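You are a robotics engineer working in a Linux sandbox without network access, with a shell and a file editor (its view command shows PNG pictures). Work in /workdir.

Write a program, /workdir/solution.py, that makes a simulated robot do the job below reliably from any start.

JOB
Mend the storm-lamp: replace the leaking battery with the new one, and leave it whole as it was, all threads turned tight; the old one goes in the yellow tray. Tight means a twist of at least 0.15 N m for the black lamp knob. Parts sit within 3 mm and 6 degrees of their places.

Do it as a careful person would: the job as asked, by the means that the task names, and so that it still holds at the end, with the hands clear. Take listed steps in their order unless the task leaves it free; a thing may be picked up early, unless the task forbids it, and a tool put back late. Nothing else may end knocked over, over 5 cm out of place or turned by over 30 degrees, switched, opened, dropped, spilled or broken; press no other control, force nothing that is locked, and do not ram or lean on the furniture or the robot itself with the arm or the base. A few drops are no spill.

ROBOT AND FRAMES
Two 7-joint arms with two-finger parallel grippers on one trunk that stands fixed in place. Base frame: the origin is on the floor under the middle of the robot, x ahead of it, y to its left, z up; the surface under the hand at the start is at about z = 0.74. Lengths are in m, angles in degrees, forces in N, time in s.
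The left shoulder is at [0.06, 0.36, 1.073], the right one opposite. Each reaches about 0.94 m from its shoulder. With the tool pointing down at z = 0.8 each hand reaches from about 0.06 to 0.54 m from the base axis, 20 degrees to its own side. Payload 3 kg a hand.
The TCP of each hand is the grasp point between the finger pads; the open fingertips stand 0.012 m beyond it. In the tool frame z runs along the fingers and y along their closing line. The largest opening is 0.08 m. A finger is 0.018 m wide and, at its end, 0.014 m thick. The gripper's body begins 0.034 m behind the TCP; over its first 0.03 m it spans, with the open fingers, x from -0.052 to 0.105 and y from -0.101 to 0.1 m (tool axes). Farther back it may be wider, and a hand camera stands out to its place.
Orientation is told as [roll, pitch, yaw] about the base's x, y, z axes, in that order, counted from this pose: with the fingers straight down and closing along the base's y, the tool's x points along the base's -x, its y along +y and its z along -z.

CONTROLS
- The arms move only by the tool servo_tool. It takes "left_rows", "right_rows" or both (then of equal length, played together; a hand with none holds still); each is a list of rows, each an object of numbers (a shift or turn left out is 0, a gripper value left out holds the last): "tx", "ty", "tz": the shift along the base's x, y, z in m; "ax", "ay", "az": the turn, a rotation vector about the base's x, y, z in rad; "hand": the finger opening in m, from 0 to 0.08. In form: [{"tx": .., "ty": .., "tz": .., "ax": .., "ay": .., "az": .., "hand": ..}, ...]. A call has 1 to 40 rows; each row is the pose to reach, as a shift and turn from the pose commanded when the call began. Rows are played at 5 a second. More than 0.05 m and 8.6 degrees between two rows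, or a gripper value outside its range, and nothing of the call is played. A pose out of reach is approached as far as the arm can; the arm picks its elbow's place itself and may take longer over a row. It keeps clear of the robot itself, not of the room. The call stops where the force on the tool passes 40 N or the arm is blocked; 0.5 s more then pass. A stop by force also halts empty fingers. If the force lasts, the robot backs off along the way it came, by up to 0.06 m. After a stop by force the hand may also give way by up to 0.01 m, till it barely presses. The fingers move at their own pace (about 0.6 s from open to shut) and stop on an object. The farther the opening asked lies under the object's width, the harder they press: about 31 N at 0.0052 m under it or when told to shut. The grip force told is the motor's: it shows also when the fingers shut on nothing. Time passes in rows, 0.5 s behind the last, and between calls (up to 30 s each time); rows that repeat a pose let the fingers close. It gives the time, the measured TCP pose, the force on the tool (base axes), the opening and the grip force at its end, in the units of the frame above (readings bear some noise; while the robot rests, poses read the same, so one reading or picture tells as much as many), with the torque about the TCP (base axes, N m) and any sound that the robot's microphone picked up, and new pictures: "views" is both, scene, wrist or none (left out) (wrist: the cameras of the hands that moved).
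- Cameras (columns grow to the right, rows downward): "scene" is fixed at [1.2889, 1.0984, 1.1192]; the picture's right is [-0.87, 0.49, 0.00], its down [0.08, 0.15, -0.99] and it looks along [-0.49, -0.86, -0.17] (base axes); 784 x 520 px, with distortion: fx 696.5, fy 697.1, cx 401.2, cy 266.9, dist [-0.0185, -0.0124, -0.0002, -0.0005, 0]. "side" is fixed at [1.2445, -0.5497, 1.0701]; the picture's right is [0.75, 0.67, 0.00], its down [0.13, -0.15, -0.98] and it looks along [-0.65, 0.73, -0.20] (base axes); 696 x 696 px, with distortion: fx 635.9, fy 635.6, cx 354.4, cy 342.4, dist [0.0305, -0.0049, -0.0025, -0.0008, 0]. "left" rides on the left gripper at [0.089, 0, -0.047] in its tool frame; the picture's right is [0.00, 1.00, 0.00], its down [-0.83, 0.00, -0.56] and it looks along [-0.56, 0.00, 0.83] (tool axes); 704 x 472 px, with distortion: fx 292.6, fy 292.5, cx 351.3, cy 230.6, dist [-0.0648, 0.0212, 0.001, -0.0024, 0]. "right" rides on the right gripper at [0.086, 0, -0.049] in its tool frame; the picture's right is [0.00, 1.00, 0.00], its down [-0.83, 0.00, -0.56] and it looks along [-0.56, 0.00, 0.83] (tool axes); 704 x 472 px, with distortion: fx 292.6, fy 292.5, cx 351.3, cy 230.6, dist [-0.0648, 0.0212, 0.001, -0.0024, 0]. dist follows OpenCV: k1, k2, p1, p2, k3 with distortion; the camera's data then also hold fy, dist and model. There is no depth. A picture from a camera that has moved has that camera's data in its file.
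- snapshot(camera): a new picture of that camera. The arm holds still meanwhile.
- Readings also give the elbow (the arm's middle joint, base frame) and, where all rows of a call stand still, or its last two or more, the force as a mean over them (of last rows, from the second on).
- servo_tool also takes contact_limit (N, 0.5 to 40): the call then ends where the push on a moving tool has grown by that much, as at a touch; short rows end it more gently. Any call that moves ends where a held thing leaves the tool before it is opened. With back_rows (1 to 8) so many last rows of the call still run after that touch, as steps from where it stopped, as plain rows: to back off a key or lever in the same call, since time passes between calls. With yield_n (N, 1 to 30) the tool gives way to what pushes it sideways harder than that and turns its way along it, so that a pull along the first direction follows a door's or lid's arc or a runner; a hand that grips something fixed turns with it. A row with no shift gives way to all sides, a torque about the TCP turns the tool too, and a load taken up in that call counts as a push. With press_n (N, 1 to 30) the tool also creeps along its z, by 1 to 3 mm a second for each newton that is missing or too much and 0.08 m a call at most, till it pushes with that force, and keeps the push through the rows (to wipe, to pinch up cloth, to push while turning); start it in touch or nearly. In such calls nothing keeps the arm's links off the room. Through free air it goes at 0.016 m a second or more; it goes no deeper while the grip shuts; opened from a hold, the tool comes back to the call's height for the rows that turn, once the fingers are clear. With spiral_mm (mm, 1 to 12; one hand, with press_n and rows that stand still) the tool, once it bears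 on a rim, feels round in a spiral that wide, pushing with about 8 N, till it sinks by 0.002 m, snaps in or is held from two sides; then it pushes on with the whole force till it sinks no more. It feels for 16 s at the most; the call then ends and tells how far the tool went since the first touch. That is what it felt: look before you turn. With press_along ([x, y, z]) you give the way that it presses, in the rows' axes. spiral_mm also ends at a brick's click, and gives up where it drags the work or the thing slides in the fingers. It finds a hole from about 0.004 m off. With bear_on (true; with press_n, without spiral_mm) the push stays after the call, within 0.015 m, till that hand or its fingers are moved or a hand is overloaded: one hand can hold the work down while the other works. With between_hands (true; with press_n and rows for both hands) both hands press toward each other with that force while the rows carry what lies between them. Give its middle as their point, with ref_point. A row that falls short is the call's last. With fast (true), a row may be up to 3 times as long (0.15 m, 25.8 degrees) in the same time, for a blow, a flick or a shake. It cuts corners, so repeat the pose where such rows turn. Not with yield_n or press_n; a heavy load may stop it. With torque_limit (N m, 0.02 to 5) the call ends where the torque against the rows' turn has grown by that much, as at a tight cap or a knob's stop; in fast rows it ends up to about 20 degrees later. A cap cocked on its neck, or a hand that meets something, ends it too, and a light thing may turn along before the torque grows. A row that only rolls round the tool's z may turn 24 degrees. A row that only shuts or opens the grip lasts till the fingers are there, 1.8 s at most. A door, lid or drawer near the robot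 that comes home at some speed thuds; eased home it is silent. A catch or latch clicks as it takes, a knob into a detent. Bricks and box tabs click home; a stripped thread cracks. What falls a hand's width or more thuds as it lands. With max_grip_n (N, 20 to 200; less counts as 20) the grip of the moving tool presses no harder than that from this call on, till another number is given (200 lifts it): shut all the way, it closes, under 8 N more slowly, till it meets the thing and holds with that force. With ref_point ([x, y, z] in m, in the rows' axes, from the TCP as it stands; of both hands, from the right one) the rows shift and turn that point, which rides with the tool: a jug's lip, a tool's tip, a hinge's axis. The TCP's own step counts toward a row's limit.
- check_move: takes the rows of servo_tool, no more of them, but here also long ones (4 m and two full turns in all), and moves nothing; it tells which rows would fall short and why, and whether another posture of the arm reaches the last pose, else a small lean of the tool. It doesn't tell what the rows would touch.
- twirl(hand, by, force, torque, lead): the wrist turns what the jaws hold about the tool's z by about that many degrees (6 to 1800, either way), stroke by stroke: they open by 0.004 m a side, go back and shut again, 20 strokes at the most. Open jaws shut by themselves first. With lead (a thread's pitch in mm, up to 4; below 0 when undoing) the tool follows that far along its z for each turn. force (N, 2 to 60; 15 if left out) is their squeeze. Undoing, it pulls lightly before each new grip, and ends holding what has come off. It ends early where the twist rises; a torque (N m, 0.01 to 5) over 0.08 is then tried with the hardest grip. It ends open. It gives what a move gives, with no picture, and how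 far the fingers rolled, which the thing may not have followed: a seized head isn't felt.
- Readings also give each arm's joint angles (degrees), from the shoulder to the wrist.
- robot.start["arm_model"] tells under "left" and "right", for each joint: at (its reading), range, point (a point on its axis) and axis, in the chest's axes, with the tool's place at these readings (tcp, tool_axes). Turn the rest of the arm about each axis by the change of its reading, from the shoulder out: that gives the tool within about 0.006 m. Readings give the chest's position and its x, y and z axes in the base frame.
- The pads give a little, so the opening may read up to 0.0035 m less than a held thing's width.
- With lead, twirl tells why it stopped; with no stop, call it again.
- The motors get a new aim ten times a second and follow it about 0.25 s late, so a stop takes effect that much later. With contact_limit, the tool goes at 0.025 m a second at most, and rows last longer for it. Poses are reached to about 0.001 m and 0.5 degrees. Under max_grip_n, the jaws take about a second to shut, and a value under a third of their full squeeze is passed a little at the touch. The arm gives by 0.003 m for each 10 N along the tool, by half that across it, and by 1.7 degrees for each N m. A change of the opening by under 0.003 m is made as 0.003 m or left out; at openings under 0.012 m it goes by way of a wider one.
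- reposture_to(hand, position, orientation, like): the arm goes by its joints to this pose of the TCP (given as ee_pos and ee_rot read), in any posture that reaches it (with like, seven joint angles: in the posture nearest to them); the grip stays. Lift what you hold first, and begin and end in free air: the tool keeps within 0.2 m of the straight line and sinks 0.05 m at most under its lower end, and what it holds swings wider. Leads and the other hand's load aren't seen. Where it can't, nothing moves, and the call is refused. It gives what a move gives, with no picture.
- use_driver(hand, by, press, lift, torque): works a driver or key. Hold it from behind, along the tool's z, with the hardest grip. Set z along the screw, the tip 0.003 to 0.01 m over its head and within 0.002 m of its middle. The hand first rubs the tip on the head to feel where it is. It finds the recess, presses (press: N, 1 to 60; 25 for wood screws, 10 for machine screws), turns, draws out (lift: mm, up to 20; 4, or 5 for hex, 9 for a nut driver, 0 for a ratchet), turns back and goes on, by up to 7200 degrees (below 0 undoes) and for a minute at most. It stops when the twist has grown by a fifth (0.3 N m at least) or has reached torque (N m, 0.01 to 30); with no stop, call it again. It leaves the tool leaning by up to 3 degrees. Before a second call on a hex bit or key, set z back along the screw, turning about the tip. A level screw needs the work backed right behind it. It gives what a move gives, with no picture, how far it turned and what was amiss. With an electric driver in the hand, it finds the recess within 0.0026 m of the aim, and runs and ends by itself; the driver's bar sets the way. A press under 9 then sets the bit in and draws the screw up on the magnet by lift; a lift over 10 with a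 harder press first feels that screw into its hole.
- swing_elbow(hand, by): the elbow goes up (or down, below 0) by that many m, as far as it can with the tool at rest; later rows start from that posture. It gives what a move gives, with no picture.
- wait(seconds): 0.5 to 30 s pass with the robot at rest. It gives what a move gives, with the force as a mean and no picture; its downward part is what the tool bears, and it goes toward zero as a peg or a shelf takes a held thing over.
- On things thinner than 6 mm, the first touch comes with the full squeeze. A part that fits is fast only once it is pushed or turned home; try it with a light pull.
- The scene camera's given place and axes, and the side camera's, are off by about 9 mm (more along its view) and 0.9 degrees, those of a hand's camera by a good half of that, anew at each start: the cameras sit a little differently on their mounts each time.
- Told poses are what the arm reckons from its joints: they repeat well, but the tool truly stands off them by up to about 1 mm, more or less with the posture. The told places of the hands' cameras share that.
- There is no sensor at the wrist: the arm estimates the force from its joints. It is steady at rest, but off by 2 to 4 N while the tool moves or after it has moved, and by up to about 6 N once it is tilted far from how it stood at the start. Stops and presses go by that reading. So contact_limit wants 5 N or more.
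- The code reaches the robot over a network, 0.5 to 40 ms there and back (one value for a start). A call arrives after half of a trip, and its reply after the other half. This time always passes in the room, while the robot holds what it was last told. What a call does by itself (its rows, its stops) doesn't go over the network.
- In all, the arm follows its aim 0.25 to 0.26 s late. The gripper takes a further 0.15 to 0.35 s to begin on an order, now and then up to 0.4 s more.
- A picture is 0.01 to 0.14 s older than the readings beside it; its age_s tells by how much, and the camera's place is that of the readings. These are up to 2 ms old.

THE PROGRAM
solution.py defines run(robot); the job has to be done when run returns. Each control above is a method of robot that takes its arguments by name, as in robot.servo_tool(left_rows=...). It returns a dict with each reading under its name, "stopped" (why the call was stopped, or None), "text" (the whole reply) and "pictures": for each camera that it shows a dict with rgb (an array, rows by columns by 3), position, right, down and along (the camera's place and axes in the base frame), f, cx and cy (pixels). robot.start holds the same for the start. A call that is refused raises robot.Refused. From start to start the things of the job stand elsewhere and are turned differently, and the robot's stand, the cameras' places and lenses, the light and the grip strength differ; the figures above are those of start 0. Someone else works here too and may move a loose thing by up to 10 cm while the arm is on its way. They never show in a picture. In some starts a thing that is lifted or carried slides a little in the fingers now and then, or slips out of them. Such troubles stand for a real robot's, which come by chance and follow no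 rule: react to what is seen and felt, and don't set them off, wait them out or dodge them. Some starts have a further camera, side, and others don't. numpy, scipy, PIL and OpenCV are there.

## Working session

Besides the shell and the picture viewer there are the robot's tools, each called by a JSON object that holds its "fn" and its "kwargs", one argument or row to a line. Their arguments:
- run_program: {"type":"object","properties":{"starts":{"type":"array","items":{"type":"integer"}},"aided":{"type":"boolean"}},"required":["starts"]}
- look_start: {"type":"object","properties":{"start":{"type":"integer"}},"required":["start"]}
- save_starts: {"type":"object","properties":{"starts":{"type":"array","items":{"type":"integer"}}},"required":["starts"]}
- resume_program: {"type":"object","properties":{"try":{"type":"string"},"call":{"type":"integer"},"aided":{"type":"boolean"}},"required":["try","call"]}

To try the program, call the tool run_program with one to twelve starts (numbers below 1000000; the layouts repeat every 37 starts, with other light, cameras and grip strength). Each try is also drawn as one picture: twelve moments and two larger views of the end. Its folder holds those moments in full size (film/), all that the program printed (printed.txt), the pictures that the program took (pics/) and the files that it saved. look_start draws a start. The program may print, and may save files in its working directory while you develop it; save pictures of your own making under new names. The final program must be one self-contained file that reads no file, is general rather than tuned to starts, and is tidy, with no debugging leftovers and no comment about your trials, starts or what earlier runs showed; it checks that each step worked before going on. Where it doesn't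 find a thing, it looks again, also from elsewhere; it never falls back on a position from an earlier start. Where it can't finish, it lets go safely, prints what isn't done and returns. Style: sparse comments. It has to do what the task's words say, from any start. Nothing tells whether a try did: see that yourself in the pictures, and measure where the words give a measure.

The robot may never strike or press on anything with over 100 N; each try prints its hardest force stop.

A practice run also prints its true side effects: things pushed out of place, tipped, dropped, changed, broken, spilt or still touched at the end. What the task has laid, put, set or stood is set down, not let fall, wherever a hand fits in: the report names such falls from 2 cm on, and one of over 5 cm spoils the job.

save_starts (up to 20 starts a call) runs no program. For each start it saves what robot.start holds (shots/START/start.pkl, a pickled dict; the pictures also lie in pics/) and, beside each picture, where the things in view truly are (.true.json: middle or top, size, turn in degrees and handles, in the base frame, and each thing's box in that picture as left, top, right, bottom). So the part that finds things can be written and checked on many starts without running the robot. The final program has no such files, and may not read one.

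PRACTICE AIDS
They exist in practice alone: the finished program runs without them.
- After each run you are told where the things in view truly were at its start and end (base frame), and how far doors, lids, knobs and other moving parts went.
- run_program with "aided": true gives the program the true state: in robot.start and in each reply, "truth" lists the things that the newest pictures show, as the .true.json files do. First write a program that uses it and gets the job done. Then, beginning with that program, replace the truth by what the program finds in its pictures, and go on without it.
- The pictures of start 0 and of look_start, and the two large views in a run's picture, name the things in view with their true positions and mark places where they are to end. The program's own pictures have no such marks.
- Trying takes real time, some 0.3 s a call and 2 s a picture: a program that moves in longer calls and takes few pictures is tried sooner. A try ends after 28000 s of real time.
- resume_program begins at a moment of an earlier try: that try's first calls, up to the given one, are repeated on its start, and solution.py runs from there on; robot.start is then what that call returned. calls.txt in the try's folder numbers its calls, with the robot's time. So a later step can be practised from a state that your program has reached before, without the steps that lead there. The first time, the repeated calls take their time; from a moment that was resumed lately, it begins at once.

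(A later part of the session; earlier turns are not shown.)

View /workdir/dev/m.png

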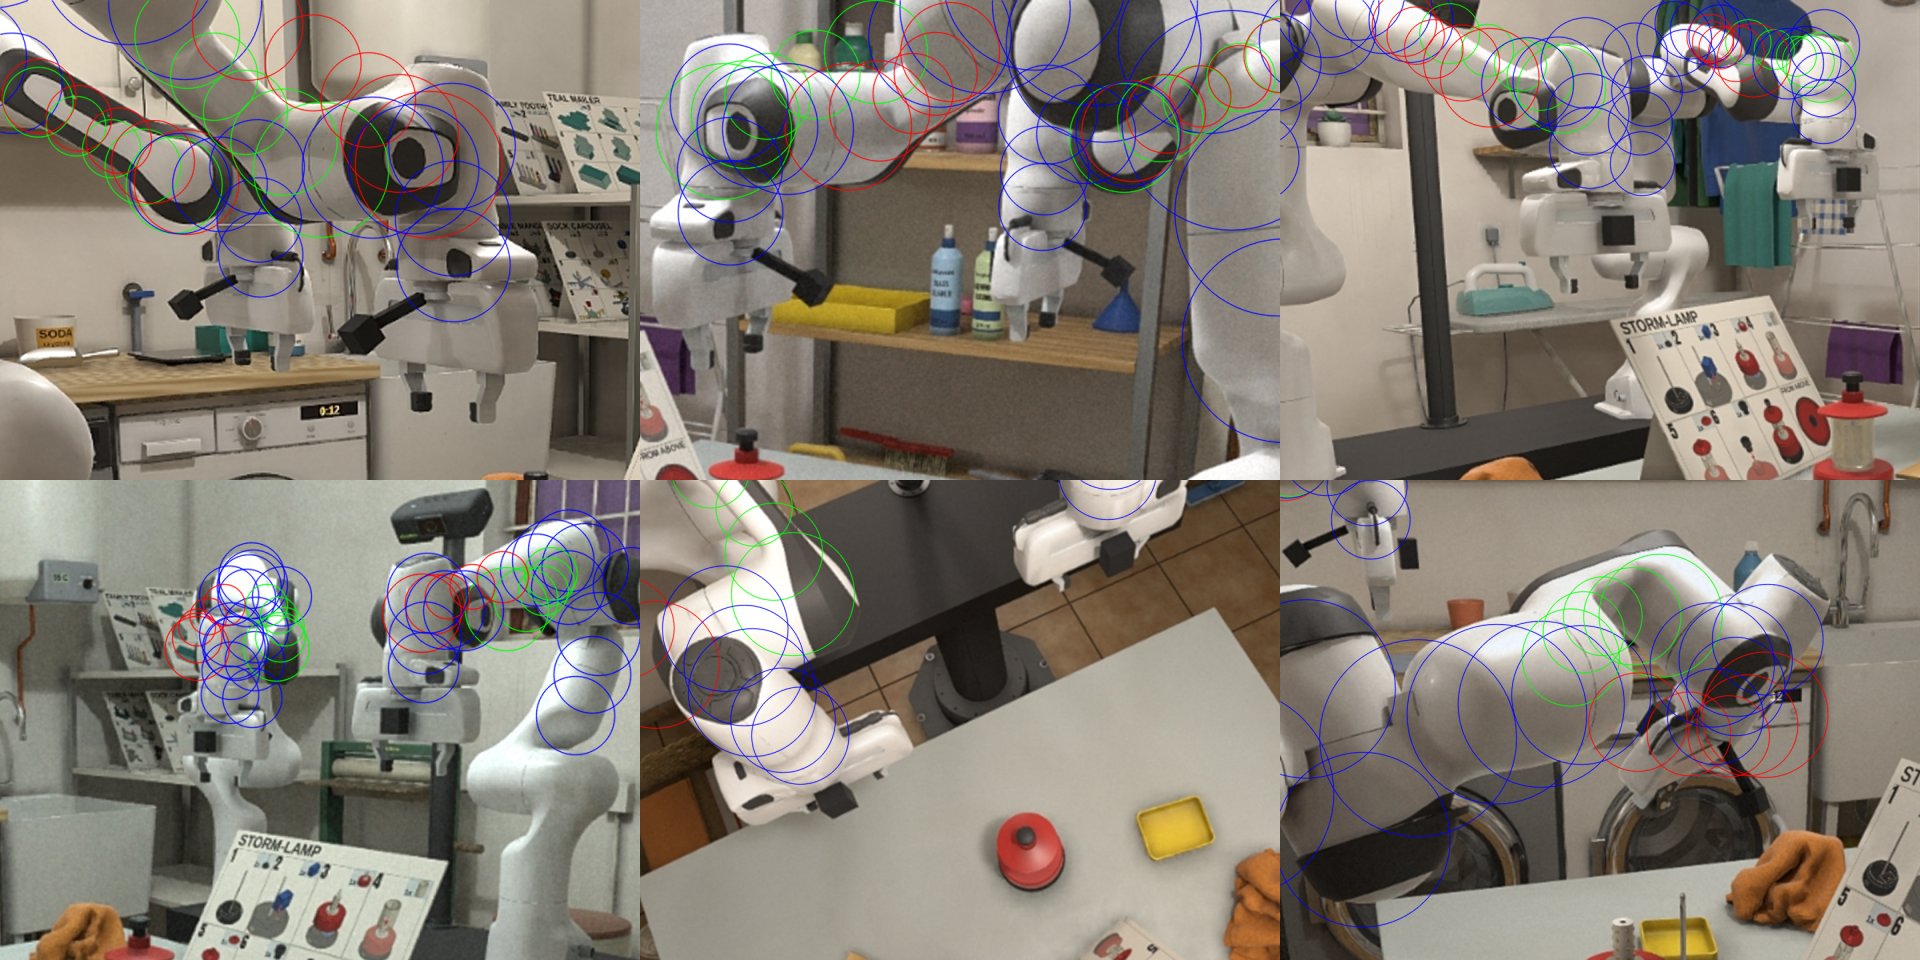

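```bash
cd /workdir && ls && ls dev runs && cat dev/kin.py
```

```text
dev
pics
runs
shots
solution.py
start0
dev:
cams.py
e1.py
e10.py
e11.py
e12.py
e13.py
e2.py
e3.py
e4.py
e5.py
e6.py
e7.py
e8.py
e9.py
k1.py
k2.py
k3.py
kin.py
leaf.py
m.png
m2.png
mont.py
pm.py
summ.py
xlib.py

runs:
003_start7
004_start7
005_start7
006_start7
007_start7
008_start7
009_start7
010_start7
011_start7
012_start7
013_start7
014_start7
015_start7
016_start7
import numpy as np
from scipy.spatial.transform import Rotation as Rot
TABLE=0.74
def unit(v): return v/np.linalg.norm(v,axis=-1,keepdims=True)
def rot(axis,deg):
    a=np.radians(np.asarray(deg,float)); c,s=np.cos(a),np.sin(a)
    i,j={'x':(1,2),'y':(2,0),'z':(0,1)}[axis]
    R=np.zeros(a.shape+(3,3)); R[...,3-i-j,3-i-j]=1
    R[...,i,i]=c;R[...,j,j]=c;R[...,i,j]=-s;R[...,j,i]=s
    return R
DOWN=np.diag([-1.,1.,-1.])
def tool(yaw,lean=0): return rot('z',yaw)@rot('y',lean)@DOWN
UP=np.array([0.0825,0,0.316]);FORE=np.array([-0.0825,0,0.384]);WR=np.array([-0.088,0,0.207])
LIM=np.array([[-164.0, 164.0], [-99.0, 99.0], [-164.0, 164.0], [6.0, 174.0], [-164.0, 164.0], [-33.0, 179.0], [-209.0, 119.0]])
class Kin:
    def __init__(s,side):
        s.S=np.array([0.06,0.36*(1 if side=='left' else -1),1.073]); s.sg=np.array([-1,1,-1,1,-1,1,-1.]) if side=='left' else np.ones(7)
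    def frames(s,q):
        q=np.asarray(q)*s.sg; R=np.eye(3); F=[]
        for i,ax in enumerate('zyzyzyz'):
            R=R@rot(ax,q[...,i]); F.append(R)
        E=s.S+F[2]@UP; W=E+F[3]@FORE
        return F,E,W,W+F[5]@WR
    def ik(s,p,R,q7=np.arange(-206,117,4.)):
        R6=R@rot('z',-q7*s.sg[6]); v=p-R6@WR-s.S
        c=(np.sum(v*v,-1)-UP@UP-FORE@FORE)/(2*np.linalg.norm(UP)*np.linalg.norm(FORE))
        q4=np.degrees(np.arccos(np.clip(c,-1,1))+np.arctan2(UP[0],UP[2])-np.arctan2(FORE[0],FORE[2]))
        v4=FORE+rot('y',-q4)@UP; v6=np.einsum('nji,nj->ni',R6,v)
        k=v4[:,2]/np.hypot(v6[:,0],v6[:,2]); ok=(c<1)&(abs(k)<1); out=[]
        for sg in (1,-1):
            q6=np.degrees(-np.arctan2(v6[:,0],v6[:,2])+sg*np.arccos(np.clip(k,-1,1))); q6=(q6+90)%360-90
            v5=np.einsum('nij,nj->ni',rot('y',q6),v6)
            q5=(np.degrees(np.arctan2(v4[:,1],v4[:,0])-np.arctan2(v5[:,1],v5[:,0]))+180)%360-180
            M=R6@rot('y',-q6)@rot('z',-q5)@rot('y',-q4)
            f=np.where(M[:,0,2]>=0,1.,-1.)
            q1=np.degrees(np.arctan2(f*M[:,1,2],f*M[:,0,2])); q2=f*np.degrees(np.arccos(np.clip(M[:,2,2],-1,1))); q3=np.degrees(np.arctan2(f*M[:,2,1],-f*M[:,2,0]))
            q=np.stack([q1,q2,q3,q4,q5,q6,q7*s.sg[6]],-1)*s.sg
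            out.append(q[ok&np.all((q>LIM[:,0]+3)&(q<LIM[:,1]-3),-1)])
        return np.concatenate(out)
    def spheres(s,q):
        F,E,W,p=s.frames(q); C=[];Rr=[]
        def add(o,R,pts):
            for x,y,z,r in pts: C.append(o+R@np.array([x,y,z])); Rr.append(r)
        add(s.S,F[2],[(0,0,.12,.065),(0,0,.2,.065),(.03,0,.26,.07)])
        add(E,F[3],[(0,-.055,0,.062),(0,.055,0,.062),(-.045,0,.04,.07)])
        add(W,F[4],[(0,0,-.30,.065),(0,0,-.25,.063),(0,0,-.2,.055)]+[(0,sg*y,z,r) for sg in (1,-1) for y,z,r in [(.04,-.17,.04),(.065,-.125,.035),(.08,-.08,.035),(.075,-.04,.045),(.07,0,.058)]]+[(0,0,0,.058)])
        add(W,F[5],[(-.045,0,0,.055),(-.088,0,-.02,.055),(-.088,0,.04,.05),(-.088,0,.08,.05)])
        return np.stack(C,-2),np.array(Rr)
def leaf_sdf(P,x,y,yaw):
    f=np.array([np.sin(np.radians(yaw)),-np.cos(np.radians(yaw))]); d=P[...,:2]-[x,y]
    u=d@f; w=abs(d@[-f[1],f[0]])-0.21; z=P[...,2]-TABLE
    V=np.array([[.0965,0],[-.056,.265],[-.0965,0]]); Q=np.stack([u,z],-1); ds=[];ins=True
    for a,b in zip(V,np.roll(V,-1,0)):
        e=b-a; t=np.clip((Q-a)@e/(e@e),0,1); ds.append(np.linalg.norm(Q-a-t[...,None]*e,axis=-1)); ins=ins&(e[0]*(Q-a)[...,1]-e[1]*(Q-a)[...,0]>0)
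    d2=np.where(ins,-1,1)*np.min(ds,0)
    return np.hypot(np.maximum(d2,0),np.maximum(w,0))+np.minimum(np.maximum(d2,w),0)
```

```bash
cd /workdir && cat dev/xlib.py && cat dev/k2.py && cat dev/mont.py dev/pm.py
```

```text
import numpy as np, pickle, time
from scipy.spatial.transform import Rotation as Rot
np.set_printoptions(precision=4,suppress=True,linewidth=200)
R0=np.diag([-1.,1.,-1.])
def orient(roll=0,pitch=0,yaw=0): return Rot.from_euler('xyz',[roll,pitch,yaw],degrees=True).as_matrix()@R0
def ori(yaw=0,lean=0):
    return Rot.from_euler('z',yaw,degrees=True).as_matrix()@Rot.from_euler('y',-lean,degrees=True).as_matrix()@R0
class Arm:
    def __init__(s,robot,h):
        s.r=robot; s.h=h; s.last=robot.start; s.n=0
    @property
    def p(s): return np.array(s.last[s.h+'_ee_pos'])
    @property
    def R(s): return orient(*s.last[s.h+'_ee_rot'])
    def show(s,tag,full=False):
        l=s.last;h=s.h
        print(tag,'t',l['t'],'p',l[h+'_ee_pos'],'r',l[h+'_ee_rot'],'F',l[h+'_force'],'T',l[h+'_wrist_torque'],'o',l[h+'_opening'],'g',l[h+'_grip_force'],'stop',l['stopped'])
        known=('t:','left_','right_','chest')
        ex=[x for x in l['text'].split('\n') if not x.startswith(known) and 'joints allow' not in x]
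        if ex: print('     ',ex)
        if full: print('    q',l[h+'_joint angles'],'elb',l[h+'_elbow'])
    def servo(s,rows,tag='',**k):
        s.last=s.r.servo_tool(**{s.h+'_rows':rows},**k); s.show(tag); return s.last
    def go(s,p,R=None,hand=None,step=0.04,tag='go',hold=0,**k):
        d=np.array(p)-s.p; a=np.zeros(3) if R is None else Rot.from_matrix(R@s.R.T).as_rotvec()
        n=max(1,int(np.ceil(max(np.linalg.norm(d)/step,np.degrees(np.linalg.norm(a))/8))))
        rows=[]
        for i in range(1,n+1):
            f=i/n; r=dict(tx=d[0]*f,ty=d[1]*f,tz=d[2]*f,ax=a[0]*f,ay=a[1]*f,az=a[2]*f)
            if hand is not None: r['hand']=hand
            rows.append({k_:float(v) for k_,v in r.items()})
        rows+= [rows[-1]]*hold
        return s.servo(rows,tag,**k)
    def grip(s,w,tag='grip',**k): return s.servo([{'hand':w}]*3,tag,**k)
    def snap(s,name,cam=None):
        r=s.r.snapshot(camera=cam or s.h)
        pic=r['pictures'][cam or s.h]
        d={k:v for k,v in s.last.items() if k!='pictures'}
        pickle.dump(dict(pic=pic,state=d,truth=r.get('truth'),keys=list(r)),open(f'{name}.pkl','wb'))
        return r
def truth(r,name):
    for t in r['truth']:
        if t['name']==name: return t
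def tr(r,*names):
    for t in r['truth']:
        if not names or any(n in t['name'] for n in names): print('      T',t['name'],t.get('centre',t.get('top')),t.get('size'),'yaw',t.get('yaw'),'tilt',t.get('tilt'),t.get('foot_top_z'),{k:v for k,v in t.items() if k not in('name','centre','top','size','yaw','tilt','foot_top_z','box','corners','own_corners')})
import sys,pickle,json,glob; sys.path.insert(0,'dev')
from kin import *
np.set_printoptions(precision=4,suppress=True,linewidth=200)
def things(s):
    th={}
    for f in glob.glob(f'shots/{s}/pics/*.true.json'):
        for t in json.load(open(f))['things']: th[t['name']]=t
    return th
def best(K,p,R,lf,minq4=36):
    q=K.ik(np.array(p),R); q=q[q[:,3]>minq4]
    if not len(q): return None
    C,r=K.spheres(q); c=(leaf_sdf(C,*lf)-r).min(-1)
    return c.max()
def ch(v):
    if v is None: return ' '
    return 'x' if v<0 else str(min(9,int(v*100)))
if __name__=='__main__':
  K=Kin('left'); q=np.array([3.6,-24.9,3.7,146.1,1.8,58.8,6.0]); F,E,W,p=K.frames(q); print(p,E,K.ik(p,F[6],np.array([6.])))
  az=np.arange(-180,180,10)
  print(' '*30,'knob | housing cam-top 38, az -180..170 | battery az')
  for s in range(37):
    th=things(s)
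    if 'storm lamp leaflet' not in th or th['storm lamp leaflet']['centre'][0]>0.8: continue
    L=th['storm lamp base']['centre']; lf=th['storm lamp leaflet']; lf=(lf['centre'][0],lf['centre'][1],lf['yaw'])
    row=''
    for a in az:
        v=[best(K,[L[0],L[1],z],tool(a,38),lf) for z in (0.859,1.025)]
        row+=ch(None if None in v else min(v))
    row2=''
    for a in az:
        d=0.027*np.array([np.cos(np.radians(a)),np.sin(np.radians(a))])
        row2+=ch(best(K,[L[0]+d[0],L[1]+d[1],0.792],tool(a+180,-35),lf))
    q=K.ik(np.array([L[0],L[1],0.945]),tool(-20)); q2=K.ik(np.array([L[0],L[1],0.96]),tool(-20))
    print(f"{s:2d} {L[0]:.2f},{L[1]:.2f} y{th['storm lamp base']['yaw']:4.0f} q4max {q[:,3].max() if len(q) else 0:3.0f} {q2[:,3].max() if len(q2) else 0:3.0f}",ch(best(K,[L[0],L[1],0.91],tool(-20),lf,30)),'|'+row[:18]+':'+row[18:27]+':'+row[27:]+'|'+row2[:18]+':'+row2[18:27]+':'+row2[27:]+'|')
import sys,cv2,numpy as np
out=sys.argv[1]; cols=int(sys.argv[2]); w=int(sys.argv[3]); fs=sys.argv[4:]
ims=[]
for f in fs:
    im=cv2.imread(f)
    if im is None: continue
    h=int(im.shape[0]*w/im.shape[1]); im=cv2.resize(im,(w,h),interpolation=cv2.INTER_AREA if w<im.shape[1] else cv2.INTER_CUBIC)
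    cv2.putText(im,'/'.join(f.split('/')[-3:]).replace('/pics','')[-34:],(3,14),0,0.45,(0,255,0),1)
    ims.append(im)
H=max(i.shape[0] for i in ims)
ims=[np.pad(i,((0,H-i.shape[0]),(0,0),(0,0))) for i in ims]
while len(ims)%cols: ims.append(np.zeros_like(ims[0]))
cv2.imwrite(out,np.vstack([np.hstack(ims[i:i+cols]) for i in range(0,len(ims),cols)]))
import sys,cv2,numpy as np,pickle
out=sys.argv[1]; cols=int(sys.argv[2]); crop=sys.argv[3]; scale=float(sys.argv[4]); d=sys.argv[5]; fs=sys.argv[6:]
ims=[]
for f in fs:
    im=pickle.load(open(f'{d}/{f}.pkl','rb'))['pic']['rgb'][...,::-1]
    if crop!='-':
        x0,y0,x1,y1=map(int,crop.split(',')); im=im[y0:y1,x0:x1]
    im=cv2.resize(np.ascontiguousarray(im),None,fx=scale,fy=scale,interpolation=cv2.INTER_AREA if scale<1 else cv2.INTER_CUBIC)
    cv2.putText(im,f,(3,14),0,0.5,(0,255,0),1); ims.append(im)
while len(ims)%cols: ims.append(np.zeros_like(ims[0]))
cv2.imwrite(out,np.vstack([np.hstack(ims[i:i+cols]) for i in range(0,len(ims),cols)]))
```

View /workdir/start0/pics/000_scene.png

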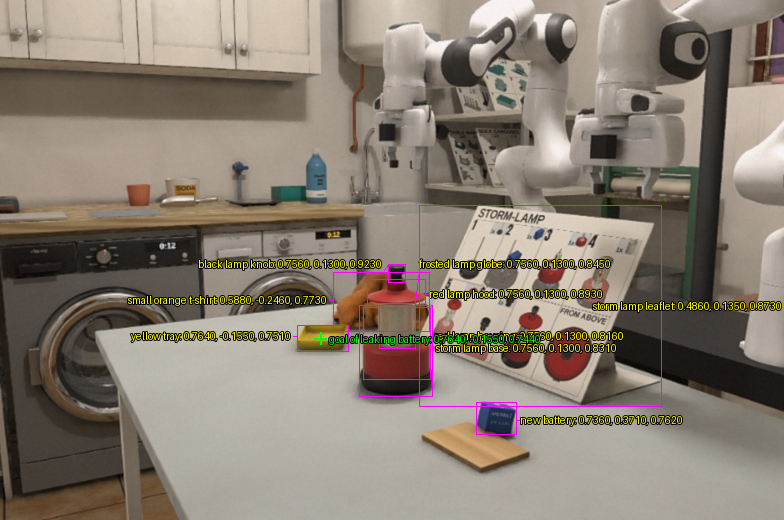

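```bash
cd /workdir && cat dev/summ.py && python dev/summ.py 2>&1 | head -60; ls shots/0 shots/0/pics; python -c "
import json
print(json.dumps(json.load(open('shots/0/pics/000_scene.true.json')))[:3000])"
```

```text
import pickle,json,glob,sys,os
names=set()
for s in range(40):
    if not os.path.exists(f'shots/{s}'): continue
    st=pickle.load(open(f'shots/{s}/start.pkl','rb'))
    th={}
    for f in glob.glob(f'shots/{s}/pics/*.true.json'):
        for t in json.load(open(f))['things']: th[t['name']]=t
    names|=set(th)
    def g(n):
        t=th.get(n)
        if not t: return '-'
        c=t.get('centre',t.get('top'))
        return f"({c[0]:.2f},{c[1]:.2f},{c[2]:.3f} y{t.get('yaw')} t{t.get('tilt')})"
    print(s,len(st['pictures']),'lamp',g('storm lamp base'),'bat',g('new battery'),'tray',g('scrap'),'leaf',g('storm lamp leaflet'),'brd',g('battery board'),[n for n in th if 'lamp' not in n and 'batt' not in n and n not in('scrap','yellow tray')])
print(names)
0 4 lamp (0.76,0.13,0.831 y61.0 t0) bat (0.74,0.37,0.762 y80.0 t14) tray (0.76,-0.15,0.744 y61.0 tNone) leaf (0.49,0.14,0.873 y95.0 t0) brd - ['small orange t-shirt']
1 4 lamp (0.77,0.17,0.831 y157.0 t0) bat (0.72,0.32,0.757 y49.0 t0) tray (0.77,-0.22,0.744 y80.0 tNone) leaf (0.55,0.06,0.873 y85.0 t0) brd - ['small orange t-shirt']
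2 4 lamp (0.83,0.17,0.831 y108.0 t0) bat (0.76,0.29,0.757 y-1.0 t0) tray (0.83,-0.16,0.744 y107.0 tNone) leaf (0.57,0.13,0.873 y89.0 t0) brd - ['small orange t-shirt']
3 4 lamp (0.78,0.10,0.831 y100.0 t0) bat (0.72,0.54,0.762 y28.0 t18) tray (0.84,-0.08,0.744 y104.0 tNone) leaf (0.56,0.20,0.873 y88.0 t0) brd - ['small orange t-shirt']
4 4 lamp (0.69,0.23,0.831 y95.0 t0) bat (0.74,0.44,0.762 y113.0 t16) tray (0.77,-0.14,0.744 y110.0 tNone) leaf (0.50,0.19,0.873 y88.0 t0) brd - ['small orange t-shirt']
5 4 lamp (0.82,0.25,0.831 y101.0 t0) bat (0.84,0.40,0.762 y-138.0 t14) tray (0.83,-0.08,0.744 y98.0 tNone) leaf (0.61,0.33,0.873 y87.0 t0) brd - ['small orange t-shirt']
6 4 lamp (0.76,0.15,0.831 y111.0 t0) bat (0.86,0.32,0.757 y74.0 t0) tray (0.81,-0.15,0.744 y103.0 tNone) leaf (0.55,0.16,0.873 y85.0 t0) brd - ['small orange t-shirt']
7 4 lamp (0.69,-0.13,0.831 y-57.0 t0) bat (0.82,-0.34,0.757 y2.0 t0) tray (0.76,0.12,0.744 y-100.0 tNone) leaf - brd (0.76,-0.50,0.744 y-51.0 t0) []
8 4 lamp (0.74,0.30,0.831 y99.0 t0) bat (0.87,0.42,0.757 y135.0 t0) tray (0.79,-0.06,0.744 y112.0 tNone) leaf (0.51,0.20,0.873 y98.0 t0) brd - ['small orange t-shirt']
9 4 lamp (0.72,0.13,0.831 y90.0 t0) bat (0.83,0.47,0.761 y171.0 t15) tray (0.78,-0.10,0.744 y107.0 tNone) leaf (0.49,0.29,0.873 y94.0 t0) brd - ['small orange t-shirt']
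10 4 lamp (0.76,-0.12,0.831 y-65.0 t0) bat (0.81,-0.36,0.761 y25.0 t12) tray (0.76,0.18,0.744 y-124.0 tNone) leaf - brd (0.78,-0.43,0.744 y-107.0 t0) []
11 4 lamp (0.82,0.20,0.831 y46.0 t0) bat (0.83,0.41,0.757 y-159.0 t0) tray (0.82,-0.08,0.744 y105.0 tNone) leaf (0.58,0.20,0.873 y78.0 t0) brd - ['small orange t-shirt']
12 4 lamp (0.82,0.13,0.831 y52.0 t0) bat (0.87,0.29,0.757 y132.0 t0) tray (0.80,-0.14,0.744 y84.0 tNone) leaf (0.54,0.15,0.873 y105.0 t0) brd (0.78,0.37,0.744 y100.0 t0) ['small orange t-shirt']
13 4 lamp (0.68,0.08,0.831 y112.0 t0) bat (0.78,0.20,0.757 y-35.0 t0) tray (0.78,-0.26,0.744 y97.0 tNone) leaf (0.48,0.09,0.873 y90.0 t0) brd (0.77,0.32,0.744 y120.0 t0) ['small orange t-shirt']
14 4 lamp (0.84,0.28,0.831 y57.0 t0) bat (0.87,0.44,0.757 y-107.0 t0) tray (0.82,-0.14,0.744 y122.0 tNone) leaf (0.55,0.30,0.873 y88.0 t0) brd - ['small orange t-shirt']
15 4 lamp (0.74,-0.08,0.831 y-76.0 t0) bat (0.82,-0.22,0.757 y35.0 t0) tray (0.76,0.32,0.744 y-107.0 tNone) leaf - brd (0.69,-0.29,0.744 y-53.0 t0) []
16 4 lamp (0.80,0.13,0.831 y39.0 t0) bat (0.85,0.53,0.757 y133.0 t0) tray (0.76,-0.17,0.744 y59.0 tNone) leaf (0.58,0.20,0.873 y93.0 t0) brd - ['small orange t-shirt']
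17 4 lamp (0.75,0.11,0.831 y60.0 t0) bat (0.86,0.36,0.765 y32.0 t0) tray (0.80,-0.26,0.744 y92.0 tNone) leaf (0.51,0.02,0.873 y86.0 t0) brd (0.84,0.30,0.744 y105.0 t0) ['small orange t-shirt']
18 4 lamp (0.69,-0.11,0.831 y-126.0 t0) bat (0.73,-0.36,0.762 y5.0 t15) tray (0.74,0.11,0.744 y-84.0 tNone) leaf (1.01,-0.22,0.873 y-76.0 t0) brd (0.77,-0.42,0.744 y-60.0 t0) []
19 4 lamp (0.85,0.30,0.831 y133.0 t0) bat (0.91,0.43,0.757 y62.0 t0) tray (0.83,-0.14,0.744 y112.0 tNone) leaf (0.54,0.24,0.873 y94.0 t0) brd - ['small orange t-shirt']
20 4 lamp (0.74,0.19,0.831 y130.0 t0) bat (0.87,0.38,0.757 y60.0 t0) tray (0.83,-0.17,0.744 y92.0 tNone) leaf (0.49,0.21,0.873 y90.0 t0) brd (0.78,0.35,0.744 y90.0 t0) ['small orange t-shirt']
21 4 lamp (0.71,0.20,0.831 y123.0 t0) bat (0.82,0.50,0.765 y51.0 t0) tray (0.83,-0.18,0.744 y118.0 tNone) leaf (0.49,0.20,0.873 y94.0 t0) brd (0.82,0.45,0.744 y107.0 t0) ['small orange t-shirt']
22 4 lamp (0.70,0.15,0.831 y51.0 t0) bat (0.86,0.21,0.757 y178.0 t0) tray (0.82,-0.24,0.744 y103.0 tNone) leaf (0.49,0.03,0.873 y86.0 t0) brd - ['small orange t-shirt']
23 4 lamp (0.63,-0.16,0.831 y-108.0 t0) bat (0.68,-0.42,0.765 y7.0 t0) tray (0.71,0.20,0.744 y-89.0 tNone) leaf - brd - []
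24 4 lamp (0.77,-0.13,0.831 y-65.0 t0) bat (0.72,-0.30,0.765 y36.0 t0) tray (0.69,0.20,0.744 y-82.0 tNone) leaf - brd (0.71,-0.34,0.744 y-98.0 t0) []
25 4 lamp (0.84,0.21,0.831 y134.0 t0) bat (0.81,0.37,0.765 y-126.0 t0) tray (0.80,-0.18,0.744 y120.0 tNone) leaf (0.56,0.14,0.873 y98.0 t0) brd - ['small orange t-shirt']
26 4 lamp (0.76,0.01,0.831 y122.0 t0) bat (0.87,0.28,0.757 y-99.0 t0) tray (0.84,-0.20,0.744 y57.0 tNone) leaf (0.51,0.18,0.873 y83.0 t0) brd - ['small orange t-shirt']
27 4 lamp (0.77,0.04,0.831 y72.0 t0) bat (0.85,0.30,0.757 y-4.0 t0) tray (0.88,-0.20,0.744 y91.0 tNone) leaf (0.53,0.14,0.873 y86.0 t0) brd - ['small orange t-shirt']
28 4 lamp (0.71,-0.12,0.831 y-60.0 t0) bat (0.83,-0.38,0.757 y-158.0 t0) tray (0.70,0.22,0.744 y-74.0 tNone) leaf - brd (0.69,-0.34,0.744 y-105.0 t0) []
29 4 lamp (0.74,-0.17,0.831 y-152.0 t0) bat (0.69,-0.33,0.757 y111.0 t0) tray (0.77,0.25,0.744 y-112.0 tNone) leaf - brd (0.78,-0.36,0.744 y-93.0 t0) []
30 4 lamp (0.75,-0.08,0.831 y-110.0 t0) bat (0.74,-0.45,0.757 y89.0 t0) tray (0.80,0.14,0.744 y-105.0 tNone) leaf - brd (0.74,-0.35,0.744 y-70.0 t0) []
31 4 lamp (0.64,-0.20,0.831 y-124.0 t0) bat (0.82,-0.32,0.757 y18.0 t0) tray (0.79,0.22,0.744 y-74.0 tNone) leaf - brd (0.69,-0.38,0.744 y-71.0 t0) []
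32 4 lamp (0.69,-0.14,0.831 y-68.0 t0) bat (0.73,-0.33,0.757 y-83.0 t0) tray (0.79,0.17,0.744 y-79.0 tNone) leaf - brd - []
33 4 lamp (0.75,0.23,0.831 y70.0 t0) bat (0.86,0.34,0.757 y-155.0 t0) tray (0.77,-0.18,0.744 y97.0 tNone) leaf (0.54,0.22,0.873 y90.0 t0) brd (0.77,0.41,0.744 y106.0 t0) ['small orange t-shirt']
34 4 lamp (0.84,0.31,0.831 y117.0 t0) bat (0.82,0.54,0.765 y-162.0 t0) tray (0.85,-0.10,0.744 y103.0 tNone) leaf (0.58,0.34,0.873 y77.0 t0) brd - ['small orange t-shirt']
35 4 lamp (0.73,-0.14,0.831 y-61.0 t0) bat (0.69,-0.55,0.765 y20.0 t0) tray (0.76,0.14,0.744 y-83.0 tNone) leaf - brd - []
36 4 lamp (0.74,0.13,0.831 y81.0 t0) bat (0.83,0.33,0.761 y-2.0 t14) tray (0.77,-0.18,0.744 y104.0 tNone) leaf (0.49,0.20,0.873 y85.0 t0) brd (0.83,0.41,0.744 y96.0 t0) ['small orange t-shirt']
37 4 lamp (0.76,0.13,0.831 y61.0 t0) bat (0.74,0.37,0.762 y80.0 t14) tray (0.76,-0.15,0.744 y61.0 tNone) leaf (0.49,0.14,0.873 y95.0 t0) brd - ['small orange t-shirt']
38 4 lamp (0.77,0.17,0.831 y157.0 t0) bat (0.72,0.32,0.757 y49.0 t0) tray (0.77,-0.22,0.744 y80.0 tNone) leaf (0.55,0.06,0.873 y85.0 t0) brd (0.85,0.38,0.744 y102.0 t0) ['small orange t-shirt']
39 4 lamp (0.83,0.17,0.831 y108.0 t0) bat (0.76,0.29,0.757 y-1.0 t0) tray (0.83,-0.16,0.744 y107.0 tNone) leaf (0.57,0.13,0.873 y89.0 t0) brd - ['small orange t-shirt']
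{'red lamp housing', 'black lamp knob', 'scrap', 'red lamp hood', 'frosted lamp globe', 'storm lamp leaflet', 'new battery', 'yellow tray', 'storm lamp base', 'battery board', 'small orange t-shirt'}
shots/0:
pics
start.pkl

shots/0/pics:
000_left.json
000_left.png
000_left.true.json
000_right.json
000_right.png
000_right.true.json
000_scene.json
000_scene.png
000_scene.true.json
000_side.json
000_side.png
000_side.true.json
{"time_s": 0.0, "things": [{"name": "storm lamp base", "centre": [0.756, 0.13, 0.831], "size": [0.118, 0.118, 0.182], "yaw": 61.0, "tilt": 0, "foot_top_z": [0.74, 0.922], "box": [359, 305, 432, 396]}, {"name": "new battery", "centre": [0.736, 0.371, 0.762], "size": [0.026, 0.04, 0.034], "yaw": 80.0, "tilt": 14, "foot_top_z": [0.74, 0.784], "box": [476, 402, 516, 434]}, {"name": "red lamp housing", "centre": [0.756, 0.13, 0.816], "size": [0.11, 0.11, 0.1], "yaw": 61.0, "tilt": 0, "foot_top_z": [0.766, 0.866], "box": [363, 307, 430, 379]}, {"name": "frosted lamp globe", "centre": [0.756, 0.13, 0.845], "size": [0.058, 0.058, 0.075], "yaw": 61.0, "tilt": 0, "foot_top_z": [0.808, 0.883], "box": [379, 303, 415, 348]}, {"name": "red lamp hood", "centre": [0.756, 0.13, 0.893], "size": [0.094, 0.094, 0.035], "yaw": 61.0, "tilt": 0, "foot_top_z": [0.876, 0.911], "box": [367, 279, 425, 305]}, {"name": "black lamp knob", "centre": [0.756, 0.13, 0.923], "size": [0.028, 0.028, 0.025], "yaw": 61.0, "tilt": 0, "foot_top_z": [0.911, 0.936], "box": [388, 264, 405, 282]}, {"name": "scrap", "top": [0.764, -0.155, 0.744], "size": [0.114, 0.084], "yaw": 61.0}, {"name": "storm lamp leaflet", "centre": [0.486, 0.135, 0.873], "size": [0.42, 0.193, 0.265], "yaw": 95.0, "tilt": 0, "foot_top_z": [0.74, 1.005], "box": [419, 205, 661, 406]}, {"name": "small orange t-shirt", "centre":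 [0.588, -0.246, 0.773], "corners": [[0.554, -0.133, 0.746], [0.496, -0.235, 0.762], [0.626, -0.337, 0.747], [0.685, -0.234, 0.752]], "top_z": 0.852, "own_corners": [[0.653, -0.24, 0.741], [0.605, -0.244, 0.741], [0.555, -0.146, 0.741], [0.642, -0.319, 0.741]], "lies_open": 0.19, "neck": [0.508, -0.233, 0.742], "box": [333, 272, 429, 331]}, {"name": "yellow tray", "centre": [0.764, -0.155, 0.751], "size": [0.12, 0.09, 0.022], "yaw": 61.0, "tilt": 0, "foot_top_z": [0.74, 0.762], "box": [297, 325, 348, 351]}]}
```

```bash
cd /workdir && cat dev/leaf.py; ls runs/003_start7/*.pkl runs/006_start7/*.pkl runs/008_start7/*.pkl runs/009_start7/*.pkl runs/011_start7/*.pkl runs/013_start7/*.pkl runs/012_start7/*.pkl 2>/dev/null | xargs -n1 basename | tr '\n' ' '; python dev/mont.py dev/m.png 4 450 shots/{0,5,7,19}/pics/000_left.png shots/{0,5,7,19}/pics/000_right.png shots/{0,5,7,19}/pics/000_scene.png
```

```text
import json,glob,cv2
r=[]
for f in glob.glob('shots/*/pics/*.true.json'):
    for t in json.load(open(f))['things']:
        if 'leaflet' in t['name']:
            b=t['box']; im=cv2.imread(f.replace('.true.json','.png'))
            if b[0]>=0 and b[1]>=0 and b[2]<im.shape[1] and b[3]<im.shape[0]: r.append(((b[2]-b[0])*(b[3]-b[1]),f,b))
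r.sort(reverse=True)
for x in r[:12]: print(x)
import numpy as np
ims=[]
for a,f,b in r[:6]:
    im=cv2.imread(f.replace('.true.json','.png'))[b[1]:b[3],b[0]:b[2]]
    ims.append(cv2.resize(im,(660,560),interpolation=cv2.INTER_CUBIC))
cv2.imwrite('dev/m.png',np.vstack([np.hstack(ims[:3]),np.hstack(ims[3:])]))
a0.pkl a1.pkl a2.pkl a3.pkl a4.pkl s4.pkl b0.pkl b1.pkl b2.pkl b3.pkl b4.pkl b5.pkl b6.pkl b7.pkl b8.pkl b9.pkl hood_above.pkl hood_low.pkl hood_put.pkl knob_above.pkl knob_low.pkl knob_put.pkl s9.pkl c0.pkl c1.pkl c10.pkl c11.pkl c2.pkl c3.pkl c4.pkl c5.pkl c6.pkl c7.pkl c8.pkl c9.pkl globe_above.pkl globe_low.pkl globe_put.pkl housing_low.pkl s10.pkl d0.pkl d1.pkl d2.pkl d3.pkl d4.pkl housing_above.pkl housing_low.pkl housing_put.pkl s1.pkl f0.pkl f1.pkl f2.pkl f3.pkl f4.pkl s5.pkl s6.pkl g0.pkl g1.pkl g2.pkl 
```

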